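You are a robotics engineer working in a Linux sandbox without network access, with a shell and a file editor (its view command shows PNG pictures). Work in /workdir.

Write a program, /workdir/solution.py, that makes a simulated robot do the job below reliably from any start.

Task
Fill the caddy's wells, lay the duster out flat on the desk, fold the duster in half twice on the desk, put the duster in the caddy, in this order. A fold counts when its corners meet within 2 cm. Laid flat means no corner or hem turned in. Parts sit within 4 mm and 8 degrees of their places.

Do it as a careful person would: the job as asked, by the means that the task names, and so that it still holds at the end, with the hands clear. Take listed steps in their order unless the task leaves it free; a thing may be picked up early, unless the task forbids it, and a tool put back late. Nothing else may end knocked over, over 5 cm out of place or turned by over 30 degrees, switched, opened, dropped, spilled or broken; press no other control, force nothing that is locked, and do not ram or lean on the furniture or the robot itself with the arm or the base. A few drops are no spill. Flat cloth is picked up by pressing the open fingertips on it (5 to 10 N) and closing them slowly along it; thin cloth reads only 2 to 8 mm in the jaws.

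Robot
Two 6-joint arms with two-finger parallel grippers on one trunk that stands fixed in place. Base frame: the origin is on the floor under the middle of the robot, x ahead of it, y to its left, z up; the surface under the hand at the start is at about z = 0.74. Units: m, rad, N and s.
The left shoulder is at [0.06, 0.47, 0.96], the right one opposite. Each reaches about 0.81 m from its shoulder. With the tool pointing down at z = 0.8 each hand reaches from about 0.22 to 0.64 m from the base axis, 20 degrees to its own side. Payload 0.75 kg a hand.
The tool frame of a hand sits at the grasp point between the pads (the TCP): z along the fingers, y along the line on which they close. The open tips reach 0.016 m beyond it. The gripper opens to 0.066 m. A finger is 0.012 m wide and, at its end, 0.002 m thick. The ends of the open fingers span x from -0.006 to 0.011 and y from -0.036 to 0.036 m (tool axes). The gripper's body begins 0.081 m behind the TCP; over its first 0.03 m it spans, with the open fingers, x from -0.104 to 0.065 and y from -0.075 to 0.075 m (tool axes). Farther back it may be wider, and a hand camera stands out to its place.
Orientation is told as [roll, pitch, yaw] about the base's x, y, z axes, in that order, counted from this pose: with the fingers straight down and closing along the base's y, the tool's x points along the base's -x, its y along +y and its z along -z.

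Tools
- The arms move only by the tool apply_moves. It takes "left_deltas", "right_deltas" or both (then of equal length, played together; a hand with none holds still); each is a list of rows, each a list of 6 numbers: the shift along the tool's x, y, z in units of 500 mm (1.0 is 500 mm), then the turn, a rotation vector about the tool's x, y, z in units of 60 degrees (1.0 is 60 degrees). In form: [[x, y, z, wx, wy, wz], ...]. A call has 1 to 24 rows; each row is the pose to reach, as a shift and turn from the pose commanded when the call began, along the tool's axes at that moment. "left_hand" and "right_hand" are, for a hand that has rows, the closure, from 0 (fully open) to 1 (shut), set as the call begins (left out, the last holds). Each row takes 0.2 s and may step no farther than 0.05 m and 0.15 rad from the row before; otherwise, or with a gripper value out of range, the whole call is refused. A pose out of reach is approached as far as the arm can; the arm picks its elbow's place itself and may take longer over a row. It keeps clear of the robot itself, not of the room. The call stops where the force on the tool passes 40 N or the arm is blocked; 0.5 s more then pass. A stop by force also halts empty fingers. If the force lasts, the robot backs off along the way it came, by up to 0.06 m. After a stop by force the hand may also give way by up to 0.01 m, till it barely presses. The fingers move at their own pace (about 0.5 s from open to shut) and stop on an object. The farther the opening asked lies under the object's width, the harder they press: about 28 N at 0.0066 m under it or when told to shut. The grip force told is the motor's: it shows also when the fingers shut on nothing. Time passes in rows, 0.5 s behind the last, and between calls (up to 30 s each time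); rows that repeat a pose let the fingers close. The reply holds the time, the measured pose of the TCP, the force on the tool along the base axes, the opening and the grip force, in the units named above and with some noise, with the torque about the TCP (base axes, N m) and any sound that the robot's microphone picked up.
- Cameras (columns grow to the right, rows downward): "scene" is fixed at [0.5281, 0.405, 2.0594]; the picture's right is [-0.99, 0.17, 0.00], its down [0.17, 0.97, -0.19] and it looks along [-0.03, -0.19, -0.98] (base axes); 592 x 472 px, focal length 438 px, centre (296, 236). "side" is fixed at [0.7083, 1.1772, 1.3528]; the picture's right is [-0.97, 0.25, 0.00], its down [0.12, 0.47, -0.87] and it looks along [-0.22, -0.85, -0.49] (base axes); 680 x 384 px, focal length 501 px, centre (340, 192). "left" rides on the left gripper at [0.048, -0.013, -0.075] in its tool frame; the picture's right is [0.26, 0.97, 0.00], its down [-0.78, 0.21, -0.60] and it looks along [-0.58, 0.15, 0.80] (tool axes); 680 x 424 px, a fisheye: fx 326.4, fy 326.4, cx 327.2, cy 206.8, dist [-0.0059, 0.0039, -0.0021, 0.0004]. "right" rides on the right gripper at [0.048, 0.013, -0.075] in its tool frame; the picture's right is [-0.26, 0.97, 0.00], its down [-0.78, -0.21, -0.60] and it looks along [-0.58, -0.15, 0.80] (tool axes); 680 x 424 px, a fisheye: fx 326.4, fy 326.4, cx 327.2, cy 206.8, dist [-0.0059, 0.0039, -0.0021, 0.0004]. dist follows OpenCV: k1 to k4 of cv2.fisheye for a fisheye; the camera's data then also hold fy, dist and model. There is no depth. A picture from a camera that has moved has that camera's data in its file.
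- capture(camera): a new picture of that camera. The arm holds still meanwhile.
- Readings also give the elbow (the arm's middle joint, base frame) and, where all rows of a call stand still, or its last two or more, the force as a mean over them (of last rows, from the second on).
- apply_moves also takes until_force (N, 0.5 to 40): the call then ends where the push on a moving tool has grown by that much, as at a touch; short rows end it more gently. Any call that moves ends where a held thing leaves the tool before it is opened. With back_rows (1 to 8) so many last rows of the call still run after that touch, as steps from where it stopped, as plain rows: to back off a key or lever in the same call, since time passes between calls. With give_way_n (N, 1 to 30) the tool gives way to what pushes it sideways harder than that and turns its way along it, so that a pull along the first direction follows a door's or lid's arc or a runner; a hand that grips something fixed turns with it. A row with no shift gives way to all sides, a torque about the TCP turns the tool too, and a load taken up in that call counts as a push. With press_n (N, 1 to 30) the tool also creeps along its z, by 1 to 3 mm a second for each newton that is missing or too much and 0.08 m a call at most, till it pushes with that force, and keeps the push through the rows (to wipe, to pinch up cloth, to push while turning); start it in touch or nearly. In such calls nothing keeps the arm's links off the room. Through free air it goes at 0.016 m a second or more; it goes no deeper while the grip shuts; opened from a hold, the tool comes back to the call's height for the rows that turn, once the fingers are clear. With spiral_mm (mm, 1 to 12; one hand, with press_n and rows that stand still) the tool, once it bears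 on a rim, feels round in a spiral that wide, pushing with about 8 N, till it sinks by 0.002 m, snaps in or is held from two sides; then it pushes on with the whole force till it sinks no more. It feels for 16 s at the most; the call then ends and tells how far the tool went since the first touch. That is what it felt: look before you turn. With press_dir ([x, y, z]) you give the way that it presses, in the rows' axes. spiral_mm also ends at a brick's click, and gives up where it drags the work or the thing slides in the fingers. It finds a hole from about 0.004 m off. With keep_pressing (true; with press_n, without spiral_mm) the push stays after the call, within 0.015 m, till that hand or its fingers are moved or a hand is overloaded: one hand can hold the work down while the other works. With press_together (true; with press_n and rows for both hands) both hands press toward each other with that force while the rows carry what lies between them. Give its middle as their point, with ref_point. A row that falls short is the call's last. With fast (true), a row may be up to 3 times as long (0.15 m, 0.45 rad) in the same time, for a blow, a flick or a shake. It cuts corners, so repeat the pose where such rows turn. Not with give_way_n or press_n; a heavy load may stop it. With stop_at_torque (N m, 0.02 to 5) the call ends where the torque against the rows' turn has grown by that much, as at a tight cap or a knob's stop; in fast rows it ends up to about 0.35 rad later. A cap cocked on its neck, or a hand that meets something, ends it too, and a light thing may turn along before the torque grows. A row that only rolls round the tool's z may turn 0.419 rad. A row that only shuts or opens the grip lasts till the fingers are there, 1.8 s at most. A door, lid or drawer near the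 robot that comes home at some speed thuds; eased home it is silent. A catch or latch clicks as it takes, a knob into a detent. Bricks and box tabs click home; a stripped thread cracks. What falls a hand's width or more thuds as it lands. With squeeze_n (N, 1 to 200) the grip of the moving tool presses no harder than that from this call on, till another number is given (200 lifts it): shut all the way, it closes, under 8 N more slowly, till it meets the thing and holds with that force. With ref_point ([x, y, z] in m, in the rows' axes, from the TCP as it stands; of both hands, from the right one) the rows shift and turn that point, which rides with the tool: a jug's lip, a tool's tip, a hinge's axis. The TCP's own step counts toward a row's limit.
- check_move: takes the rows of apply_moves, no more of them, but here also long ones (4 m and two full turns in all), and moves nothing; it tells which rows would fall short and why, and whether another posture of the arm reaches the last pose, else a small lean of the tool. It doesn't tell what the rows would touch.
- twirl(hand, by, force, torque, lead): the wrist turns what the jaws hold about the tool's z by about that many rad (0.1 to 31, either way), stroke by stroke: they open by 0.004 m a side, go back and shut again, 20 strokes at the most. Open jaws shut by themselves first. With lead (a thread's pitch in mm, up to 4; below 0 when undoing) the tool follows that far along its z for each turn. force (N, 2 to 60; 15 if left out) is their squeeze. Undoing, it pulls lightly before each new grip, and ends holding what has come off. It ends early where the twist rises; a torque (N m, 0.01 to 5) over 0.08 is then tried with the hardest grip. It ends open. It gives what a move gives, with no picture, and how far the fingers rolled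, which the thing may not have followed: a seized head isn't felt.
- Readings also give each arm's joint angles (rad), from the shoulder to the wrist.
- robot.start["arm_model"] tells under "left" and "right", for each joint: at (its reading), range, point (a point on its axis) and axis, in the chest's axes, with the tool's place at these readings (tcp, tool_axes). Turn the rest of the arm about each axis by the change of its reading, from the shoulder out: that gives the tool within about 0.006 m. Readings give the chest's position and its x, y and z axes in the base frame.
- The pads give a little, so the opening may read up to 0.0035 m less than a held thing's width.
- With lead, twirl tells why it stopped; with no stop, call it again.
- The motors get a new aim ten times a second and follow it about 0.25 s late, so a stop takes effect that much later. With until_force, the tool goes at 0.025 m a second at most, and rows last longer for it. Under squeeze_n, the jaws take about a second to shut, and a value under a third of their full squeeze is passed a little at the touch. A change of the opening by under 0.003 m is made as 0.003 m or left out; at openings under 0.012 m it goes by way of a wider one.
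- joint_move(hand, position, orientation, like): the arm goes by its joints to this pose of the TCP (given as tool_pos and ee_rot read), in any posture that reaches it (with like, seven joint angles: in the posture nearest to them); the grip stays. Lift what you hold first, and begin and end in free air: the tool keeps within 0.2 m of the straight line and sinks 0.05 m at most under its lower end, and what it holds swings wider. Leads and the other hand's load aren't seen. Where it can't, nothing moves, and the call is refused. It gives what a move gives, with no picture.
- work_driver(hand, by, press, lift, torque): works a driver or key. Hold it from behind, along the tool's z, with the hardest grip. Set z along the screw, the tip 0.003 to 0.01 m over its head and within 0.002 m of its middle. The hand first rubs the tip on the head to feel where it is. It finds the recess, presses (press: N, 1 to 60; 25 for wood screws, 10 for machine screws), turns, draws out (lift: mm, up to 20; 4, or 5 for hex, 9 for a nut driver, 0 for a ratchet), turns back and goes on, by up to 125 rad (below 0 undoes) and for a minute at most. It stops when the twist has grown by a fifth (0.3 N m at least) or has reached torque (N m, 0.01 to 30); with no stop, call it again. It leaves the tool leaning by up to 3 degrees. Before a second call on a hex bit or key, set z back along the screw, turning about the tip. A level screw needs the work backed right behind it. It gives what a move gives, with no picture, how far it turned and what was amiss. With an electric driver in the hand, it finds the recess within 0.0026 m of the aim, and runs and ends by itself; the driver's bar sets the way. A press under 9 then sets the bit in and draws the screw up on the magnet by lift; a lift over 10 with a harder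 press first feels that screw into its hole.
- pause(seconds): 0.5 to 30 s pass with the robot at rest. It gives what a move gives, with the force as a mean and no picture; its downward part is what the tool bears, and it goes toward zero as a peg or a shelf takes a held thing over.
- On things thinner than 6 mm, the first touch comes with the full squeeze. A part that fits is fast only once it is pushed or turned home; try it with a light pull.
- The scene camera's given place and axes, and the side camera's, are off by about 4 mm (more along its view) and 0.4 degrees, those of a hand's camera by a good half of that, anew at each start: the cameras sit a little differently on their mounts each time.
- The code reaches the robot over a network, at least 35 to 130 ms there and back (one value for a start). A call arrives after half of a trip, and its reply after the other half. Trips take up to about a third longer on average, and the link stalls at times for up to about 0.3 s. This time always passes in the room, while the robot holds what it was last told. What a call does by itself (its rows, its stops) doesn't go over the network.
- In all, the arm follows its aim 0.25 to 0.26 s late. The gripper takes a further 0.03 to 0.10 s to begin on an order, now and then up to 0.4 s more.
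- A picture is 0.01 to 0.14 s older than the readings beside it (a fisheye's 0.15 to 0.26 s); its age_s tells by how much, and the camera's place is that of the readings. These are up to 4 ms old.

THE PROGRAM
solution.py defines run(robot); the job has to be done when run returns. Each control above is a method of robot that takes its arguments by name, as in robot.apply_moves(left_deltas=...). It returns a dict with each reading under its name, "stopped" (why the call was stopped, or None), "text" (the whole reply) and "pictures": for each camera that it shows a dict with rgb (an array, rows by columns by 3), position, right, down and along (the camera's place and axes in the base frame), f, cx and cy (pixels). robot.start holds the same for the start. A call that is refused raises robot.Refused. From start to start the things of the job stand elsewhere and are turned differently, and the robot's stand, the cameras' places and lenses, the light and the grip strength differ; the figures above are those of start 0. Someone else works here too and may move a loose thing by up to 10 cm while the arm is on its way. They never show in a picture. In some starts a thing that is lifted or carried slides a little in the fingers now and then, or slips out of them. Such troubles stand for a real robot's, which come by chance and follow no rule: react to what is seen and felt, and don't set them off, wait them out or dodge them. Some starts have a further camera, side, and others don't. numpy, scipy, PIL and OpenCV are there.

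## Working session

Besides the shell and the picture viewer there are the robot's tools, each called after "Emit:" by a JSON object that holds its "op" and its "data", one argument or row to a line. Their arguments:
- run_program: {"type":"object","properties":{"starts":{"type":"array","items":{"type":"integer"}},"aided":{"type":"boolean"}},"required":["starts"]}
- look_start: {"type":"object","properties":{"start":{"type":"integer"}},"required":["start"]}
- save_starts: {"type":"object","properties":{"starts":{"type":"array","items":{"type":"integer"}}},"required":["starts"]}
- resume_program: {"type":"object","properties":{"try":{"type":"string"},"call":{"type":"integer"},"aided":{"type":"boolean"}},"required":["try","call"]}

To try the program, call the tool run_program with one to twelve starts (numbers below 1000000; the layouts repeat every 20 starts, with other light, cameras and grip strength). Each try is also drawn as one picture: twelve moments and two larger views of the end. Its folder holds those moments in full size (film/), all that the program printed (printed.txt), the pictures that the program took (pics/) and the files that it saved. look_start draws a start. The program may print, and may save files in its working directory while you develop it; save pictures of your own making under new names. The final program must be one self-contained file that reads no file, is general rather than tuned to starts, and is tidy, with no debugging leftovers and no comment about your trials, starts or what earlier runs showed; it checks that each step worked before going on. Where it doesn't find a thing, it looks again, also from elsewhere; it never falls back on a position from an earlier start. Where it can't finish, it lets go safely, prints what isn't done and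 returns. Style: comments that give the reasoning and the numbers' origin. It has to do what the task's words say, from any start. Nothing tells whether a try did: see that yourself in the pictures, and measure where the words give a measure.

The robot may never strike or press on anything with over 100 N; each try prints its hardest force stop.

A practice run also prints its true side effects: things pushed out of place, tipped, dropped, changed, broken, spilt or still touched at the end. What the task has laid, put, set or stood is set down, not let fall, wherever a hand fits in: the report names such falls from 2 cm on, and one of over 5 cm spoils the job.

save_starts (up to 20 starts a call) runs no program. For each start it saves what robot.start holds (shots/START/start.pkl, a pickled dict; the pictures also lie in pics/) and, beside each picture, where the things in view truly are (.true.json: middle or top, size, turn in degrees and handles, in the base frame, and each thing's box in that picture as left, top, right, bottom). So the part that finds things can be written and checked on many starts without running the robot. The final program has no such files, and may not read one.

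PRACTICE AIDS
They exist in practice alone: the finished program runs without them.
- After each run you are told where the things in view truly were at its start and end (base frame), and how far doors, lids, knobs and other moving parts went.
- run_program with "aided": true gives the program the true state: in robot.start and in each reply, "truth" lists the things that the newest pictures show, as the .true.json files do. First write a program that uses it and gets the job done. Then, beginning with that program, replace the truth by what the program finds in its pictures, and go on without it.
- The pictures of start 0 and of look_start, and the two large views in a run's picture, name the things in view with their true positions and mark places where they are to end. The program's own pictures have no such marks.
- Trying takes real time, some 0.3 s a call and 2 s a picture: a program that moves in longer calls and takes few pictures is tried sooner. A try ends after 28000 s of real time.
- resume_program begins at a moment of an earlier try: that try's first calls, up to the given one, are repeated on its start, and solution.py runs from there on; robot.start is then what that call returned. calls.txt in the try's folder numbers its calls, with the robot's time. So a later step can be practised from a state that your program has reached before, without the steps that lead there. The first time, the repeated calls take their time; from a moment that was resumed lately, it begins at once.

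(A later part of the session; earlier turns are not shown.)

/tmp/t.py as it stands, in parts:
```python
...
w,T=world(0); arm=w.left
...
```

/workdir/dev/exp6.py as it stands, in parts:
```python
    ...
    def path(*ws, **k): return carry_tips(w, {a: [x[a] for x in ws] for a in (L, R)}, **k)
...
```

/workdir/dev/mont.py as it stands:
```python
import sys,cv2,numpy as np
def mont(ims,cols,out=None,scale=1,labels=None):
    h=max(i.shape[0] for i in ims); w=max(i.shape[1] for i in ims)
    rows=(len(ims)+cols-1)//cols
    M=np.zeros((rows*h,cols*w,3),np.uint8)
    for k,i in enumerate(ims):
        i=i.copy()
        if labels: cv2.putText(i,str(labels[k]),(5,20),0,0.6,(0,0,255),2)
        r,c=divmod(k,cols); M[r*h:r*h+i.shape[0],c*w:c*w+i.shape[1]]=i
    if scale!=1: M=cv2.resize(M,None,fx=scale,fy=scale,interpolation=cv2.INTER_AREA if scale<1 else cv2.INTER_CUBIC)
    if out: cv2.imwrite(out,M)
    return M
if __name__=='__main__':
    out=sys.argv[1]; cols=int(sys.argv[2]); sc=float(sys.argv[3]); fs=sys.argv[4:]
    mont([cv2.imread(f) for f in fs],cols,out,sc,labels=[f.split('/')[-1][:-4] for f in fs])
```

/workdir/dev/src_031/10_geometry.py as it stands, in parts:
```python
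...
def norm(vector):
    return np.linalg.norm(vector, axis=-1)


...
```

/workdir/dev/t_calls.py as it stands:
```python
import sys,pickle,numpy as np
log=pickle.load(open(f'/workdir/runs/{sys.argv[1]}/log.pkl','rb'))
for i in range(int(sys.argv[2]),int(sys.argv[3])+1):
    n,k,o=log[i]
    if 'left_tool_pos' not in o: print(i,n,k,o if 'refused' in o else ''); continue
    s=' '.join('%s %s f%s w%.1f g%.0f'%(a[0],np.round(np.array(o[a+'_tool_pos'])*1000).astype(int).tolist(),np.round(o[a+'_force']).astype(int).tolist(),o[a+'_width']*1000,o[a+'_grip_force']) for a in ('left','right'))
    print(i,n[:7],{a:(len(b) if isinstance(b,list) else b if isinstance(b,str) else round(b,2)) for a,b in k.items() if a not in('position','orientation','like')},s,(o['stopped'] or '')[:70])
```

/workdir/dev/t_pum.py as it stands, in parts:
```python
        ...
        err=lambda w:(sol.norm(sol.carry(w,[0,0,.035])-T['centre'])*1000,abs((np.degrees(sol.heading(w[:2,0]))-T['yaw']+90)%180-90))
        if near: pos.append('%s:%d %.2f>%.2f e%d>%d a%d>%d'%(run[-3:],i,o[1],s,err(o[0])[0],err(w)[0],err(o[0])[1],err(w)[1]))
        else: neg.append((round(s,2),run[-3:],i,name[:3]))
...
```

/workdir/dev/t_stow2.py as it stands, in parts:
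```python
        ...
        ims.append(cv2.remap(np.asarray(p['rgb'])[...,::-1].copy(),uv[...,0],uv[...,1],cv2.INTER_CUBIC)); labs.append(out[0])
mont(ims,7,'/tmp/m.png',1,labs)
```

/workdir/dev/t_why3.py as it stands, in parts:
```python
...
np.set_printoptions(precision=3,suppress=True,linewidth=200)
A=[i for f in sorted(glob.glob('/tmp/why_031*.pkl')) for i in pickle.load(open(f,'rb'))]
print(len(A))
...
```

```bash
cd /workdir/dev && cat > t_why4.py <<'E'
import pickle,glob,numpy as np,cv2,sys
from mont import mont
np.set_printoptions(precision=3,suppress=True,linewidth=200)
A=[i for f in sorted(glob.glob('/tmp/why_031*.pkl')) for i in pickle.load(open(f,'rb'))]
ims=[];labs=[]
for a in sys.argv[1:]:
    r,lo,hi=a.split(':')
    for i in A:
        if i['run'][-3:]==r and int(lo)<=i['call']<=int(hi):
            im=cv2.resize(i['im'],None,fx=1,fy=1); H,W=im.shape[:2]
            P=lambda p:(int(W-(p[1]+.2)/.003),int(H-(p[0]-.15)/.003)) if H<W else (int(W-(p[0]-.15)/.003),int(H-(p[1]+.2)/.003))
            for k in i['K']: cv2.circle(im,P(k),3,(0,0,255),-1)
            for xy,f in i['tips']: cv2.putText(im,str(f),P(xy),0,.4,(255,0,0))
            ims.append(im); labs.append('%s:%d %.2f'%(r,i['call'],i['open'])); print(labs[-1],i['hems'],i['pulled'])
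mont(ims,6,'/tmp/m.png',1,labs)
E
python3 t_why4.py 329:670:790 320:655:740 330:870:950 332:825:840 324:780:800 338:670:675 334:700:703 322:905:917| cut -c1-200
```

```text
329:674 0.84 [] 6
329:688 0.84 [] 7
329:695 0.86 [] 7
329:708 0.85 [] 8
329:722 0.85 [] 9
329:729 0.87 [] 9
329:744 0.85 [] 10
329:758 0.85 [] 11
329:765 0.88 [] 11
329:779 0.86 [(np.float64(3.7), [0.48, 0.1], [0.61, 0.27])] 12
320:660 0.77 [(np.float64(3.8), [0.43, 0.38], [0.24, 0.24])] 2
320:674 0.78 [(np.float64(3.2), [0.51, 0.21], [0.42, 0.53])] 3
320:688 0.78 [] 4
320:702 0.78 [(np.float64(3.4), [0.52, 0.21], [0.42, 0.52])] 5
320:709 0.79 [(np.float64(1.4), [0.52, 0.52], [0.3, 0.31]), (np.float64(1.5), [0.3, 0.31], [0.52, 0.09])] 5
320:724 0.80 [(np.float64(1.5), [0.58, 0.34], [0.29, 0.26]), (np.float64(1.2), [0.29, 0.26], [0.38, -0.04])] 6
320:731 0.79 [(np.float64(1.5), [0.61, 0.34], [0.32, 0.26]), (np.float64(1.2), [0.32, 0.26], [0.41, -0.04])] 6
330:879 0.80 [(np.float64(1.8), [0.33, -0.04], [0.59, 0.05])] 6
330:894 0.85 [(np.float64(2.3), [0.41, 0.12], [0.61, 0.29]), (np.float64(2.7), [0.61, 0.29], [0.44, 0.54])] 7
330:907 0.90 [(np.float64(1.1), [0.39, -0.05], [0.62, 0.15]), (np.float64(1.6), [0.62, 0.15], [0.42, 0.38])] 8
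330:914 0.94 [(np.float64(1.1), [0.43, -0.05], [0.66, 0.14]), (np.float64(1.6), [0.66, 0.14], [0.47, 0.37])] 8
330:928 0.94 [(np.float64(1.0), [0.46, 0.09], [0.65, 0.33]), (np.float64(1.5), [0.65, 0.33], [0.42, 0.52])] 9
330:935 0.97 [(np.float64(1.1), [0.5, 0.09], [0.69, 0.33]), (np.float64(1.5), [0.69, 0.33], [0.46, 0.52]), (np.float64(3.7), [0.46, 0.52], [0.31, 0.33]), (np.float64(3.2), [0.31, 0.33], [0.5, 0.09])] 
330:949 0.96 [(np.float64(1.4), [0.38, -0.04], [0.65, 0.09]), (np.float64(1.4), [0.65, 0.09], [0.51, 0.36]), (np.float64(3.3), [0.51, 0.36], [0.29, 0.24]), (np.float64(3.0), [0.29, 0.24], [0.38, -0.04
332:837 0.33 [] 4
324:796 0.54 [] 2
338:674 0.28 [] 0
334:702 0.31 [] 3
322:916 0.44 [] 7
```

View /tmp/m.png

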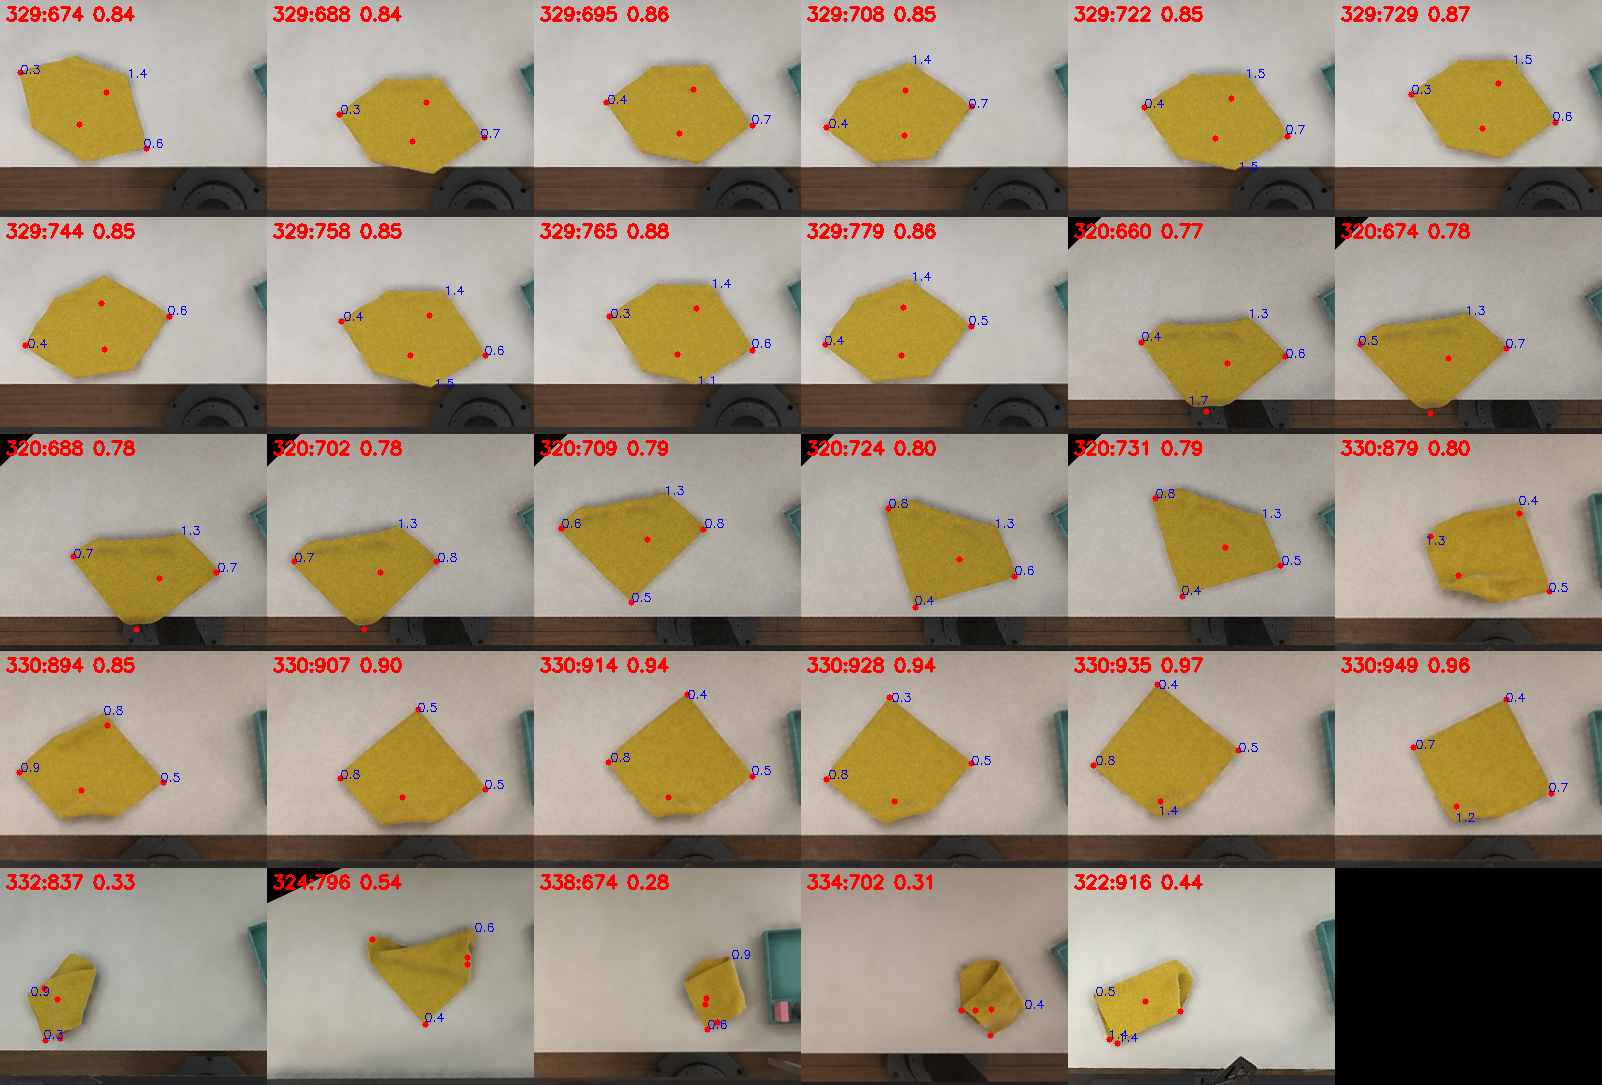

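```bash
cd /workdir && cat > dev/t_jumps.py <<'E'
import sys,glob,pickle,os,numpy as np
np.set_printoptions(precision=3,suppress=True,linewidth=200)
for run in sorted(sum((glob.glob('/workdir/runs/%s*'%a) for a in sys.argv[1:]),[])):
    if not os.path.exists(run+'/log.pkl'): continue
    log=pickle.load(open(run+'/log.pkl','rb')); T={}; near={}; out=[]
    for i,(n,k,o) in enumerate(log):
        if 'left_tool_pos' in o:
            for name,(p,_) in T.items():
                d=min(np.linalg.norm(np.array(o[a+'_tool_pos'])-p) if o[a+'_tool_pos'][2]<.86 else 9 for a in('left','right')); near[name]=min(near.get(name,9),d)
        for t in o.get('truth',[]):
            if 'centre' not in t or 'top' in t: continue
            p=np.array(t['centre']); name=t['name']
            if name in T and np.linalg.norm(p-T[name][0])>.015 and near.get(name,9)>{'caddy':.25,'duster':.25}.get(name,.05) and (name in('caddy','duster') or near.get('caddy',9)>.25): out.append('%s@%d %s'%(name[:3],i,(p-T[name][0])[:2]))
            T[name]=(p,i); near[name]=min([np.linalg.norm(np.array(o[a+'_tool_pos'])-p) if o[a+'_tool_pos'][2]<.86 else 9 for a in('left','right')]) if 'left_tool_pos' in o else 9
    if out: print(os.path.basename(run),*out)
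E
ls runs | cut -c1-3 | uniq -c | tr '\n' ' '; time python3 dev/t_jumps.py 026 027 028 029 030 031 | cut -c1-200; python3 dev/t_calls.py 031_start337 168 184 | cut -c1-60,95-200; df -h /workdir | tail -1
```

```text
      1 002       1 003       4 004       6 005       6 006      10 007       1 008       1 009       3 010       4 011       8 012       8 013       8 014       1 015       1 016       8 017       1 018      12 019      12 020       1 021       1 022       1 023       1 024       1 025       1 026       1 027      12 028      12 029      12 030      12 031 026_start197 dus@13 [ 0.218 -0.263] dus@14 [ 0.119 -0.156]
027_start197 dus@12 [ 0.2   -0.246] dus@13 [-0.001  0.   ]
028_start220 pot@127 [ 0.    -0.001] dus@234 [ 0.217 -0.004] dus@253 [-0.182  0.001] dus@274 [0.196 0.005] dus@302 [-0.179 -0.007] dus@356 [ 0.02  -0.168]
028_start221 dry@137 [0. 0.] dry@145 [0.002 0.   ] dus@222 [0.21  0.002] dus@258 [ 0.197 -0.002] dus@280 [-0.188 -0.008] dus@300 [-0.139 -0.004] dus@336 [ 0.025 -0.081]
028_start222 pot@104 [0.044 0.048] pol@190 [-0.001  0.001] dus@232 [ 0.211 -0.003] dus@258 [-0.178 -0.008] dus@282 [ 0.196 -0.001] dus@311 [-0.178 -0.007] dus@382 [ 0.008 -0.133]
028_start223 dry@187 [0.003 0.001] dus@226 [0.224 0.007] dus@248 [0.226 0.008] dus@270 [-0.181 -0.005] dus@291 [-0.135  0.002] dus@431 [0.303 0.003] dus@451 [0.282 0.002] dus@499 [-0.177  0.01 ] dus@5
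028_start227 dus@278 [ 0.203 -0.006] dus@309 [-0.192  0.016] dus@331 [0.199 0.   ] dus@359 [-0.179  0.003] dus@379 [-0.143  0.004] dus@447 [0.196 0.005] dus@476 [-0.182  0.006] dus@531 [ 0.    -0.023]
028_start230 dry@134 [0.042 0.   ] dry@139 [0.001 0.   ] dus@257 [0.256 0.004] dus@277 [-0.186  0.001] dus@296 [-0.141  0.002] dus@402 [0.273 0.004] dus@442 [-0.034 -0.001] dus@443 [0.294 0.004] dus@4
028_start232 pol@172 [-0.002  0.   ] dus@264 [0.215 0.006] dus@292 [0.199 0.002] dus@320 [-0.184 -0.011] dus@421 [ 0.202 -0.002] dus@459 [-0.185 -0.006] dus@479 [0.202 0.006] dus@537 [ 0.003 -0.054]
028_start234 dus@269 [ 0.215 -0.003] dus@290 [-0.176 -0.001] dus@310 [-0.137  0.001] dus@348 [ 0.004 -0.085]
028_start236 pol@137 [ 0.    -0.001] dry@193 [0.003 0.004] dus@263 [ 0.208 -0.002] dus@284 [-0.193  0.004] dus@313 [ 0.201 -0.004] dus@333 [-0.19  -0.002] dus@387 [-0.002  0.   ] dus@476 [0.264 0.   ]
028_start238 dry@67 [-0.075  0.022] pol@124 [ 0.011 -0.011]
028_start239 dus@318 [0.207 0.007] dus@361 [-0.179  0.008] dus@381 [-0.143  0.002] dus@432 [ 0.305 -0.002] dus@452 [ 0.194 -0.001] dus@481 [-0.182 -0.005] dus@552 [ 0.276 -0.004] dus@572 [-0.185  0.00
029_start240 dus@59 [0.211 0.008]
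029_start246 dus@60 [0.21  0.003] dus@133 [0.126 0.067] dus@136 [-0.074 -0.071] dus@154 [-0.104 -0.08 ]
029_start249 dus@57 [ 0.214 -0.005]
029_start257 dus@58 [ 0.251 -0.001] dus@78 [-0.18   0.003] dus@142 [-0.051 -0.066] dus@145 [0.09  0.072] dus@164 [0.105 0.082] dus@184 [0.08  0.048]
029_start260 dus@72 [-0.212 -0.003]
029_start266 dus@99 [-0.213 -0.016] dus@135 [0.223 0.004] dus@202 [-0.046 -0.101] dus@222 [0.074 0.1  ] dus@225 [-0.072 -0.085] dus@244 [-0.057 -0.116] dus@247 [0.067 0.107]
029_start269 dus@57 [0.218 0.   ]
029_start277 dus@57 [ 0.239 -0.001] dus@78 [0.247 0.003] dus@100 [-0.18   0.006] dus@121 [0.192 0.002] dus@193 [0.133 0.1  ]
029_start280 dus@71 [0.225 0.002] dus@92 [ 0.23  -0.013]
029_start286 dus@100 [-0.205  0.002] dus@182 [0.22  0.002]
030_start300 pot@107 [-0.002  0.   ] pot@115 [ 0.001 -0.002] pot@118 [ 0.    -0.001] dry@151 [-0.001 -0.001] dus@248 [0.202 0.004] dus@271 [-0.198  0.008] dus@293 [0.199 0.006] dus@315 [-0.182 -0.006]
030_start301 pum@81 [ 0.021 -0.037] dry@138 [ 0.021 -0.097] cad@167 [ 0.021 -0.022] pot@167 [ 0.024 -0.03 ] pum@167 [ 0.018 -0.031] dry@167 [ 0.013 -0.032] pol@169 [-0.325 -0.044] pol@205 [-0.358  0. 
030_start302 dus@230 [0.213 0.007] dus@251 [-0.196 -0.004] dus@280 [0.199 0.001] dus@300 [-0.188  0.   ] dus@450 [-0.063 -0.115] dus@589 [ 0.214 -0.001] dus@614 [0.205 0.002] dus@637 [-0.193  0.005] d
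030_start303 pol@81 [-0.002 -0.001] dry@183 [0. 0.] dus@263 [0.236 0.002] dus@286 [0.23  0.005] dus@309 [-0.198  0.007] dus@339 [0.199 0.006] dus@423 [-0.003 -0.109]
030_start305 dry@102 [ 0.043 -0.102] dus@212 [ 0.234 -0.001] dus@236 [-0.185  0.012] dus@316 [ 0.018 -0.1  ] dus@392 [-0.21   0.006] dus@422 [ 0.199 -0.003] dus@444 [-0.188  0.003] dus@517 [ 0.02  -0.
030_start306 dry@124 [ 0.014 -0.025] dry@197 [0.003 0.   ] dus@275 [0.247 0.004] dus@298 [0.199 0.011] dus@329 [-0.193  0.011] dus@437 [-0.073  0.194] dus@481 [-0.032  0.173] dus@513 [-0.025 -0.001] d
030_start307 pum@86 [0.003 0.   ] dus@242 [ 0.202 -0.001] dus@674 [-0.191  0.004] dus@745 [0.007 0.131] dus@788 [-0.063 -0.143] dus@902 [ 0.217 -0.006] dus@922 [-0.187  0.   ] dus@1021 [-0.056  0.076]
030_start308 pol@169 [-0.001  0.   ] dus@249 [-0.026  0.   ] dus@250 [0.212 0.001] dus@271 [-0.19   0.004] dus@293 [ 0.198 -0.002] dus@315 [ 0.202 -0.003] dus@335 [-0.19   0.011] dus@415 [0.014 0.191]
030_start313 dry@130 [0.003 0.001] dry@133 [0.002 0.004] dus@232 [0.201 0.001] dus@255 [-0.19  0.02] dus@278 [0.2   0.002] dus@299 [0.195 0.002] dus@321 [-0.195  0.004] dus@396 [0.004 0.096] dus@429 [
030_start315 dry@185 [0.001 0.001] dus@284 [ 0.233 -0.001] dus@307 [-0.186  0.008] dus@328 [ 0.198 -0.001] dus@349 [-0.196  0.002] dus@370 [0.199 0.003] dus@390 [-0.195  0.006] dus@536 [0.118 0.067] d
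030_start317 pum@122 [0.006 0.003] pum@127 [0.005 0.002] dus@293 [0.239 0.002] dus@315 [-0.183  0.002] dus@337 [0.185 0.004] dus@359 [-0.188  0.003] dus@441 [ 0.02  -0.108] dus@513 [ 0.302 -0.002] dus
030_start319 dus@223 [0.207 0.   ] dus@244 [0.211 0.002] dus@265 [-0.191 -0.004] dus@344 [ 0.027 -0.102]
031_start320 pum@77 [-0.003 -0.002] pum@79 [0.001 0.001] pum@80 [0. 0.] pum@82 [ 0.    -0.002] pot@111 [-0.001 -0.001] dry@139 [0.005 0.003] dus@271 [0.214 0.   ] dus@409 [ 0.258 -0.003] dus@430 [-0.1
031_start321 dry@135 [ 0.02  -0.099] pol@214 [-0.328 -0.041] dus@291 [0.202 0.001] dus@322 [0.191 0.009] dus@352 [-0.171  0.008] dus@375 [ 0.195 -0.002] dus@484 [0.195 0.004] dus@577 [-0.036 -0.118] d
031_start322 pol@167 [0. 0.] pol@189 [-0.292  0.17 ] dus@279 [ 0.212 -0.002] dus@299 [-0.186  0.   ] dus@453 [0.124 0.002] dus@454 [-0.18  0.  ] dus@476 [0.204 0.01 ] dus@601 [-0.045 -0.157] dus@715 [
031_start324 pot@78 [-0.002 -0.05 ] dus@218 [0.203 0.002] dus@245 [ 0.194 -0.007] dus@333 [-0.011 -0.098] dus@387 [-0.177  0.009] dus@409 [ 0.195 -0.005] dus@438 [-0.174  0.005] dus@538 [-0.186  0.009
031_start329 dus@250 [0.218 0.004] dus@270 [-0.185 -0.008] dus@379 [0.252 0.001] dus@400 [-0.173 -0.009] dus@419 [0.201 0.004] dus@555 [ 0.271 -0.003] dus@578 [-0.18   0.003] dus@621 [-0.068 -0.144] d
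031_start330 dry@130 [0.007 0.006] dry@135 [0.002 0.001] dus@225 [ 0.199 -0.006] dus@357 [0.    0.108] dus@390 [-0.265  0.002] dus@410 [ 0.302 -0.001] dus@455 [ 0.201 -0.008] dus@561 [-0.199 -0.008] d
031_start332 dry@144 [-0.001 -0.001] pol@169 [-0.001  0.   ] dus@237 [0.211 0.001] dus@347 [0.274 0.   ] dus@406 [-0.021 -0.096] dus@479 [-0.056 -0.107] dus@567 [-0.023 -0.085] dus@686 [ 0.2   -0.001]
031_start334 dus@248 [ 0.215 -0.001] dus@332 [-0.033 -0.11 ] dus@459 [ 0.198 -0.004] dus@549 [-0.025 -0.088] dus@569 [-0.175  0.012] dus@697 [-0.045 -0.148] dus@732 [-0.112 -0.004] dus@733 [ 0.262 -0.
031_start336 pol@144 [0.001 0.   ] dry@195 [ 0.085 -0.051] dry@216 [0.001 0.001]
031_start337 pum@122 [0. 0.] dry@177 [-0.295  0.05 ] dry@207 [-0.293  0.047] dus@357 [0.233 0.001] dus@378 [-0.178  0.007] dus@566 [ 0.251 -0.003] dus@590 [-0.213  0.003] dus@730 [0.206 0.005] dus@758
031_start338 pol@131 [ 0.01  -0.011] dus@247 [ 0.206 -0.006] dus@296 [ 0.208 -0.004] dus@316 [-0.174  0.   ] dus@389 [-0.052 -0.139] dus@406 [0.276 0.001] dus@427 [0.262 0.003] dus@562 [0.209 0.001] d
168 apply_m {'right_deltas': 2} l [134, 235, 1078] f[0, 0, 0 1, 1] w66.1 g0 
169 capture {'camera': 'right'} 
170 apply_m {'right_deltas': 2} l [134, 235, 1078] f[-1, 0, 1, -1, -7] w66.1 g0 
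171 apply_m {'squeeze_n': 200, 'right_deltas': 2, 'right_han, 1] w66.1 g0 r [329, -131, 817] f[2, 3, -5] w28.0 g24 
172 apply_m {'right_deltas': 18} l [134, 235, 1078] f[-1, 0,-20, -9, -1] w28.0 g24 
173 capture {'camera': 'right'} 
174 apply_m {'right_deltas': 1} l [134, 235, 1078] f[0, -1, 24, -9, -3] w28.0 g25 
175 apply_m {'right_deltas': 5} l [134, 235, 1078] f[0, 0, 0, 10, 0] w28.0 g24 
176 capture {'camera': 'right'} 
177 apply_m {'right_deltas': 18} l [134, 235, 1078] f[0, 0, , 2, 4] w28.0 g24 
178 capture {'camera': 'right'} 
179 apply_m {'right_deltas': 1} l [134, 235, 1078] f[0, 0, 0 1, 4] w28.0 g24 
180 apply_m {'right_deltas': 4} l [134, 235, 1078] f[0, 0, 0 2, 4] w28.0 g24 
181 apply_m {'right_deltas': 2, 'right_hand': 0.0} l [134, 229, -134, 816] f[-1, 1, 3] w66.1 g0 
182 apply_m {'right_deltas': 2} l [134, 235, 1078] f[-1, 0, 2, -1, -7] w66.1 g0 
183 apply_m {'right_deltas': 4} l [134, 235, 1078] f[0, 0, -1, 0, -7] w66.1 g0 
184 joint_m {'hand': 'right'} l [134, 235, 1078] f[0, 0, 0] 8, 5] w66.1 g0 
/dev/vda        252G   17G   65G  21% /
real	0m7.809s
user	0m4.605s
sys	0m2.728s
```

```bash
cd /workdir; wc -l src/*.py dev/whole.py dev/exp18.py; cat src/78_fold.py
```

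```text
     8 src/00_head.py
   101 src/10_geometry.py
   242 src/20_arms.py
   190 src/30_camera.py
    50 src/35_solids.py
   195 src/40_survey.py
   117 src/45_outline.py
   199 src/47_things.py
   137 src/50_worker.py
   218 src/60_caddy.py
   304 src/65_fill.py
   214 src/70_pinch.py
   192 src/75_duster.py
   245 src/78_fold.py
    31 src/90_job.py
    65 dev/whole.py
    32 dev/exp18.py
  2540 total
# ---------------------------------------------------------------------------------------------
# Folding and stowing the duster. Its corners are counted from the near right one, anticlockwise.
# ---------------------------------------------------------------------------------------------
BITE = 0.019                                # so short a piece of hem stands up in the jaws, and isn't doubled
SPINE_BITE = 0.03
FROM_CORNER, FOLD_LEAN, END_BITE = 0.04, 0.7, 0.019


def leaning(way, angle):
    """The swing that leans a hand's body toward a way, so that its fingers trail."""
    return left_of(way) * angle


def marks_at(corners):
    return corners + 0.01 * unit(corners.mean(0) - corners)


class Folder(Spreader):
    spine = None                            # the way that the second fold's crease faces

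    def slip_out(self, arms, way, angle):
        """Open a little, and draw the leaning fingers off the cloth along their length."""
        self.body.grip({arm: min(arm.width + 0.02, FULL_OPENING) for arm in arms})
        keys = {arm: [key_of(arm.pose) * [1, 1, 1, 1, part, part] + [*(way * (0.04 * np.sin(angle) + 0.01)), up, 0, 0, 0]
                      for up, part in ((0.03, 1), (0.08, 0.5))] for arm in arms}
        self.body.follow(self.cloth_ways(keys, {arm: arm.pose for arm in arms}, 0.02)
                         or {arm: line(arm.pose, arm.over(arm.pose, 0.85)) for arm in arms})

    def plan_first_fold(self, corners):
        """Pinches at both ends of the near hem, or None."""
        along = unit(corners[3] - corners[0])
        pinches = [self.plan_pinch(arm, [(0, Pinch.at_edge(
            corners[k] - 0.018 * arm.side * along, -left_of(along), BITE, 1, marks_at(corners)[k]))], -arm.side * along)[1]
                   for arm, k in ((self.right, 0), (self.left, 3))]
        return pinches if all(pinches) else None

    def find_corner(self, arm, guess, reach):
        """Where a hand's camera sees the near corner on its own side, or None."""
        def drawn(plan):
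            return np.clip(((plan.xy - guess) * [1, -arm.side]).min(-1) / 0.001, -1, 1)

        shift = self.look_closely(arm, guess + [0.007, -0.007 * arm.side], reach=reach, drawn=drawn)
        return None if shift is None else guess + shift

    def fold_once(self, *pinches):
        """The far hem is beyond the hands' reach. So the duster is hung up by the near one, half of
        it is laid on the desk going outward, and the hands come back to meet the corners that lie
        there. Tells whether they did.

        The second fold's outer layer has a longer way round, and ends 20 mm behind the inner one.
        Laying the top half 11 mm to the left shares that gap out between both ends.
        """
        if not self.take(*pinches):
            return False
        arms, way, lean = self.body.arms, np.array([-1.0, 0.0]), 0.6
        corners = {arm: np.array([self.near_x + 0.035, self.flat_y + arm.side * DUSTER_SIDE / 2]) for arm in arms}

        def keys(*marks):
            return {arm: [[*(corners[arm] + [out + 0.004 * arm.side * part, -0.019 * arm.side + 0.011 * part]), height, -arm.side * np.pi / 2,
                           *leaning(way, part * lean)] for out, height, part in marks] for arm in arms}

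        lift = keys((0.11, 0.2, 0), (0.09, 0.3, 0), (0.02, 0.335, 0), (-0.04, 0.33, 0))
        for arm in arms:
            lift[arm].insert(0, key_of(arm.pose) + [0.02, 0, 0.06, 0, 0, 0])
        held = self.lead(lift, 0.035, rest=3)
        held = held and self.lead(keys(
            (0.02, 0.27, 0), (0.16, 0.17, 0), (0.22, 0.15, 0), (0.17, 0.135, 0), (0.11, 0.1, 0.5)), rest=2)
        for reach, marks in ((0.045, [(0.07, 0.08, 0.7)]), (0.015, [(BITE + 0.018, 0.05, 1), (BITE - 0.007, 0.022, 1),
                                                                    (BITE - 0.007, 0.012, 1)])):
            for arm in arms if held else ():
                seen = self.find_corner(arm, corners[arm], reach)
                corners[arm] = corners[arm] if seen is None else seen
            held = held and self.lead(keys(*marks), 0.015, rest=2)
        self.slip_out(arms, way, lean) if held else self.give_up(arms)
        return held

    def plan_second_fold(self, corners):
        """The left hand takes the right end near the corners that are to meet the left ones.
        Gives the Pinch, the keys of its way and the corner that is to be met, or None."""
        arm, marks = self.left, marks_at(corners)
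        edge, goal = (corners[k] + FROM_CORNER * unit(corners[k ^ 1] - corners[k]) for k in (0, 3))
        way, ahead = unit(goal - edge), unit(edge - corners[0])
        end = goal - way * (END_BITE - 0.0025)
        _, pinch = self.plan_pinch(arm, [(0, Pinch.at_edge(edge, left_of(ahead), END_BITE, 2, marks[0]))], ahead)
        if pinch is None:
            return None
        # The arc stays inside the circle about the crease, so the lower half isn't pulled along.
        keys = np.array(
            [[*(pinch.middle + gone * way), height, pinch.yaw, 0, 0]
             for gone, height in ((0.008, 0.039), (0.05, 0.099), (0.125, 0.124))]
            + [[*(end - to_go * way), height, pinch.yaw, *leaning(way, part * FOLD_LEAN)] for to_go, height, part in (
                (0.07, 0.099, 0.6), (0.025, 0.059, 1), (0, 0.031, 1), (0, 0.019, 1), (-0.036, 0.049, 1))])
        ways = self.cloth_ways({arm: keys}, {arm: pinch.hand(0)}, 0.02)
        if ways and clearance(hand_points(0.03), ways[arm], self.obstacles()) > 0.006:
            return pinch, keys[:-1], marks[3]
        return None

    def fold_again(self, pinch, keys, mark):
        """Tells whether one half was laid over the other."""
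        arm, way = pinch.arm, unit(keys[-1, :2] - keys[0, :2])
        if not self.take(pinch):
            return False
        if self.lead({arm: keys[:4] + [*pinch.shift, 0, 0, 0, 0]}, rest=2):
            seen = self.look_closely(arm, mark, pinch.shift - 0.002 * way, 0.03)
            if self.lead({arm: keys[4:] + [*(pinch.shift if seen is None else seen), 0, 0, 0, 0]}, 0.015):
                self.slip_out([arm], way, FOLD_LEAN)
                self.spine = -way
                return True
        self.give_up([arm])
        return False

    def by_spine(self, corners):
        """The folded duster's corners, counted from the first one at its spine."""
        outward = -left_of(unit(np.roll(corners, -1, 0) - corners).T).T
        first = np.argmax(outward @ self.spine)
        self.spine = outward[first]
        return np.roll(corners, -first, 0)

    def swivel(self, corners, goal, way):
        """Turn the folded duster under two fingertips till its spine faces a way, and take its
        middle as far toward a goal as that hand reaches. Tells whether it did."""
        middle, by, best = corners.mean(0), wrap(heading(way) - heading(self.spine)), (np.inf, None)
        for arm, part, spin, quarter in itertools.product(
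                self.body.arms, (1, 0.7, 0.4, 0), (by, by - np.sign(by) * 2 * np.pi), range(4)):
            ends = np.array([middle, middle + part * (goal - middle)])
            yaws = heading(self.spine) + quarter * np.pi / 2 + np.array([0, spin])
            cost = abs(spin) + 20 * norm(ends[1] - goal)
            if cost < best[0] and norm(ends - arm.shoulder[:2]).max() < EASY_REACH:
                hands = [hand_at(np.r_[place, 0.0045, yaw, 0, 0])
                         for *place, yaw in np.linspace(*np.c_[ends, yaws], int(abs(spin) / 0.12) + 8)]
                hands = [shifted(hands[0], UP * up) for up in np.linspace(0.06, 0, 7)] + hands + [shifted(hands[-1], UP * 0.06)]
                if arm.reaches(*hands) and clearance(hand_points(0.05), hands, self.obstacles()) > 0.008:
                    best = cost, (arm, hands)
        if best[1] is None:
            return False
        arm, hands = best[1]
        self.body.grip({arm: 0.05})
        self.travel(arm, hands[0])
        self.body.follow({arm: hands[1:]})
        self.spine = way
        return True

    def plan_stow(self, corners):
        """Hung up, the layers would spread apart. So the right hand takes all four at the spine, and
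        draws them over the tray's end wall like a sledge. Gives the Pinch and the keys, or None."""
        (tray,), (way,) = tray_lines(self.survey.caddy[None])
        arm, edge, best = self.right, (corners[0] + corners[1]) / 2, (np.inf, None)
        for mark in marks_at(corners)[:2]:
            cost, pinch = self.plan_pinch(arm, [(0, Pinch.at_edge(edge, -self.spine, SPINE_BITE, 4, mark))], mark - edge)
            if pinch is None:
                continue
            start, end = key_of(pinch.hand(0)), (pinch.inner - corners.mean(0)) @ self.spine
            yaw = start[3] + wrap(heading(way) - heading(self.spine))
            keys = [start + [0, 0, 0.03, 0, 0, 0]] + [
                [*(tray + along * way), height, yaw, *leaning(way, pinch.roll)] for along, height in (
                    (-0.17, 0.075), (end - 0.015, 0.075), (end, 0.045), (end, 0.014))]
            ways = self.cloth_ways({arm: keys}, {arm: pinch.hand(0)}, 0.02)
            if ways and abs(wrap(heading(-ways[arm][-1][:3, 0]) - yaw)) < 0.2:
                room = clearance(hand_points(0.035), ways[arm], self.obstacles())
                cost += max(0.02 - room, 0) * 40
                if room > 0.006 and cost < best[0]:
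                    best = cost, (pinch, keys)
        return best[1]

    def stow(self, pinch, keys):
        """Tells whether the duster was let down in the tray."""
        if not self.take(pinch):
            return False
        keys[0][:2] += pinch.shift
        if self.lead({pinch.arm: keys}, 0.015):
            self.let_go([pinch.arm])
            return True
        self.give_up([pinch.arm])
        return False

    def see_folded(self, layers):
        """The duster's corners, if its outline is a half or a quarter of the flat one's. Corners
        that miss each other make it longer by half as much or more."""
        self.see_duster(layers)
        corners, half = self.rectangle_seen(0.03), DUSTER_SIDE / 2
        if corners is not None and np.all(
                np.abs(sides_of(corners) - [half, half * 4 / layers] * 2) < (0.016 if layers == 2 else 0.025)):
            return corners
        return None

    def second_fold(self):
        """The duster is first slid to where the left hand reaches both ends with ease. Tells
        whether the fold was made."""
        place = np.array([self.near_x + 0.035 + DUSTER_SIDE / 4, 0.23])
        for _ in range(6):
            corners = self.see_folded(2)
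            if corners is None:
                return False
            steps = self.plan_second_fold(corners) if norm(self.cloth.middle - place) < 0.045 else None
            if steps is None:
                if not self.slide(place, 2):
                    return False
            elif self.fold_again(*steps):
                return True
        return False

    def bring_to_tray(self):
        """Line the folded duster up before the tray, spine first, and draw it in. Tells whether it did."""
        run_up = RUN_UP
        for _ in range(10):
            corners = self.see_folded(4)
            if corners is None:
                return False
            if self.make_room():
                continue
            corners = self.by_spine(corners)
            (tray,), (way,) = tray_lines(self.survey.caddy[None])
            askew = self.spine @ way < np.cos(0.25)
            if askew and self.swivel(corners, tray - run_up * way, way):
                continue
            if not askew and norm(tray - run_up * way - corners.mean(0)) < 0.03:
                steps = self.plan_stow(corners)
                if steps:
                    if self.stow(*steps):
                        return True
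                    continue
                run_up += 0.03              # the hand has no room so near the caddy
            if not self.slide(np.array([0.42, 0.1]) if askew else tray - run_up * way, 4):
                return False
        return False

    def lies_stowed(self):
        """Whether the duster is in the tray, and no larger than its neat pile can look there."""
        self.see_duster(4)
        return self.lies_in_tray() and max(cv2.minAreaRect(self.cloth.points.astype(np.float32))[1]) < 0.195

    def fold_and_stow(self):
        """Tells whether the duster has got into the tray, neatly folded."""
        return (self.fold_once(*self.spread(self.plan_first_fold)) and self.second_fold()
                and self.bring_to_tray() and self.lies_stowed())

    def do_duster(self):
        for _ in range(6):
            if self.fold_and_stow():
                return
            self.see_duster(2)
            if self.cloth.area < 0.7 * DUSTER_SIDE ** 2:
                self.shake_out()
        raise Trouble("the duster couldn't be folded and stowed neatly")
```

```bash
cd /workdir; cat src/90_job.py; cat dev/whole.py; cat dev/exp18.py
```

```text
# ---------------------------------------------------------------------------------------------
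# The job
# ---------------------------------------------------------------------------------------------
class Job(Filler, Folder):
    def put_caddy_back(self):
        self.overview()
        now, home = self.survey.caddy, self.home.copy()
        home[2] = now[2] + wrap(home[2] - now[2])
        if not self.slide_caddy(home, 0.015):
            raise Trouble("the caddy doesn't follow the hand")

    def let_go_safely(self):
        """Set down what a hand still holds."""
        self.give_up(self.body.arms)


def run(robot):
    job = Job(robot)
    steps = [("finding the desk and the caddy", job.calibrate), ("filling the wells", job.fill_wells),
             ("spreading, folding and stowing the duster", job.do_duster)]
    try:
        while steps:
            steps[0][1]()
            steps.pop(0)
    except (Trouble, robot.Refused) as trouble:
        print(f"Not done: {'; '.join(name for name, _ in steps)} ({trouble}).")
    try:
        job.put_caddy_back()
    except (Trouble, robot.Refused) as trouble:
        print(f"Not done: putting the caddy back ({trouble}).")
    job.park(job.left, job.right)
def mm(*vs): return ' '.join('(%s)' % ','.join('%d' % round(x * 1000) for x in v) for v in vs)
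def K(): return np.array(LOG.T['duster']['own_corners'])
def cad(T=None): t = (T or LOG.T)['caddy']; return np.array([*t['centre'][:2], np.radians(t['yaw'])])
def dd(v): return '(%d,%d,%d)' % (v[0] * 1000, v[1] * 1000, np.degrees(wrap(v[2])))
class Job(Job):
    notes = []; cams = (); I = [0, 1, 2, 3]
    def note(self, *a): self.notes.append(' '.join(map(str, a)))
    def tell(self, *a): say(*a, *self.notes); self.notes.clear()
    def calibrate(self): super().calibrate()
    def see_held(self, *a):
        r = super().see_held(*a); self.looks = getattr(self, 'looks', 0) + 1
        if r is None: self.note('unseen')
        return r
    def move_thing(self, thing, plan, to_well):
        self.looks = 0; super().move_thing(thing, plan, to_well); t = LOG.T[thing.name]
        self.note('%s%s%d/%d' % (thing.name[:3], '' if to_well else '>desk', np.degrees(np.arccos(-plan[1][2, 2])), self.looks) + ('' if thing.in_well or not to_well else ' NOT@%d ' % len(LOG.log) + mm(carry(inverse(on_desk(cad())), t['centre']) - [*WELLS[thing.name][0], .005 + thing.size[2] / 2]) + ' tilt %d' % t['tilt']))
    def hunt(self, thing): self.note('HUNT', thing.name[:3]); return super().hunt(thing)
    def slide_caddy(self, goal, *a):
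        self.note('[caddy' + dd(goal - self.survey.caddy)); ok = super().slide_caddy(goal, *a); self.note(dd(goal - self.survey.caddy) + ']'); return ok
    def stroke(self, goal): self.note('s'); super().stroke(goal)
    def fill_wells(self):
        try: super().fill_wells()
        finally: self.tell('FILL')
    def take(self, *ps):
        ok = super().take(*ps); self.note(('' if ok else 'MISS@%d ' % len(LOG.log)) + '/'.join('%.0f' % (p.arm.width * 1000) for p in ps)); return ok
    def look_closely(self, *a, **k):
        r = super().look_closely(*a, **k)
        if r is None: self.note('blind@%d' % len(LOG.log))
        return r
    def give_up(self, arms): self.note('GIVEUP@%d' % len(LOG.log), [round(a.width * 1000, 1) for a in arms]); super().give_up(arms)
    def pull_corner(self, h): self.note('drag' if h < .1 else 'TOSS'); super().pull_corner(h)
    def slide(self, goal, n): self.note('slide' + mm(goal - self.cloth.middle)); return super().slide(goal, n)
    def lift_and_lay(self, *a): self.note('far' if a[2] else 'near'); super().lift_and_lay(*a); self.note('I' if self.turn_over else 'O')
    def spread_more(self): self.note('|%.2f' % LOG.T['duster']['lies_open'] + ('a%.3f' % (self.cloth.area / DUSTER_SIDE ** 2) if LOG.T['duster']['lies_open'] > .97 else '')); super().spread_more()
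    def spread(self, plan):
        try: r = super().spread(plan); self.note('|%.2f a%.3f' % (LOG.T['duster']['lies_open'], self.cloth.area / DUSTER_SIDE ** 2)); return r
        finally: self.tell('FLAT')
    def sides(self):
        c = self.rectangle_seen(.03); return None if c is None else mm(sides_of(c))
    def snap(self):
        if 'side' in LOG.start['pictures']: LOG.capture(camera='side')
    def find_corner(self, arm, guess, reach):
        r = super().find_corner(arm, guess, reach)
        if r is not None and reach < .02: self.note('c' + mm(r - K()[self.I[3 if arm is self.right else 0], :2]))
        return r
    def fold_once(self, *a):
        k = K(); n = [norm(k[:, :2] - x).argmin() for x in self.rectangle_seen()]; self.I = [n[2], n[3], n[0], n[1]]   # L1 L2 L3 L4
        return super().fold_once(*a)
    def pairs(self):
        k = K()[self.I, :2]; s = self.spine if self.spine is not None else np.array([0, -1.]); r = (k - k.mean(0)) @ np.array([left_of(s), s]).T
        return 'max %d ' % round(1000 * norm(k[:, None] - k).max()) + mm(*r)
    def see_folded(self, layers):
        r = super().see_folded(layers); k = K()[self.I]; self.snap()
        if layers == 4 and r is not None: self.by_spine(r)
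        text = ['F%d' % (layers // 2), 'ok' if r is not None else 'BAD', mm((k[1] - k[0])[:2], (k[2] - k[3])[:2]) if layers == 2 else self.pairs(), self.sides()]
        if self.notes[-1:] and self.notes[-1].startswith('slide') and r is not None and layers == 2: self.note(text[2])
        else: self.tell(*text)
        return r
    def swivel(self, *a): self.note('swivel'); return super().swivel(*a)
    def stow(self, *a):
        ok = super().stow(*a); self.see_duster(4)
        self.note('STOW', ok, self.lies_in_tray(), mm(carry(inverse(on_desk(cad())), LOG.T['duster']['centre'])[:2] - TRAY_MIDDLE), 'top %d' % (LOG.T['duster']['top_z'] * 1000 - 740)); return ok
    def put_caddy_back(self):
        try: super().put_caddy_back()
        finally: self.overview(); self.tell('END', dd(cad() - cad(LOG.start_truth)), self.pairs())
import hashlib
def variant_of(table, salt=0):
    return table[int(hashlib.md5(np.asarray(LOG.start['pictures']['scene']['rgb']).tobytes() + bytes([salt])).hexdigest(), 16) % len(table)]
def inspect(w):
    w.see_folded(4); c = w.rectangle_seen(0.06)
    if c is None: return False
    p = np.r_[c[3], DESK_Z + 0.008]; arm = w.left
    for eye, yaw in (((-0.01, 0.0, 0.19), 0.0), ((-0.05, 0.11, 0.15), -1.15)):
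        v = w.gaze(arm, p + eye, p + [0.02, -0.02, 0], yaw)
        if arm.reaches(v) and clearance(hand_points(0.066), [v], w.obstacles() + [DESK]) > 0.02:
            w.body.grip({arm: FULL_OPENING}); w.travel(arm, v); LOG.capture(camera='left'); w.note('P%d' % (len(LOG.log) - 1))
    return True
def run(robot):
    global FROM_CORNER, FOLD_LEAN, END_BITE
    t0 = time.time(); w = Job(robot); w.calibrate(); w.fill_wells()
    try:
        for n in range(7):
            last = time.time() - t0 > 2900 or n == 6
            if n:
                w.see_duster(2)
                if w.cloth.area < 0.7 * DUSTER_SIDE ** 2: w.shake_out()
            FROM_CORNER, FOLD_LEAN, END_BITE = variant_of([.02, .04, .06], n), variant_of([.3, .7], 10 + n), variant_of([.019, .026], 20 + n)
            try:
                if w.fold_once(*w.spread(w.plan_first_fold)) and w.second_fold():
                    w.note('VAR', FROM_CORNER, FOLD_LEAN, END_BITE); ok = inspect(w)
                    if last and ok: w.note('STOWED', w.bring_to_tray() and w.lies_stowed())
            except Trouble as e: w.note(e)
            if w.notes: w.tell('--')
            if last: break
        w.put_caddy_back()
    finally:
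        if w.notes: w.tell('END')
```

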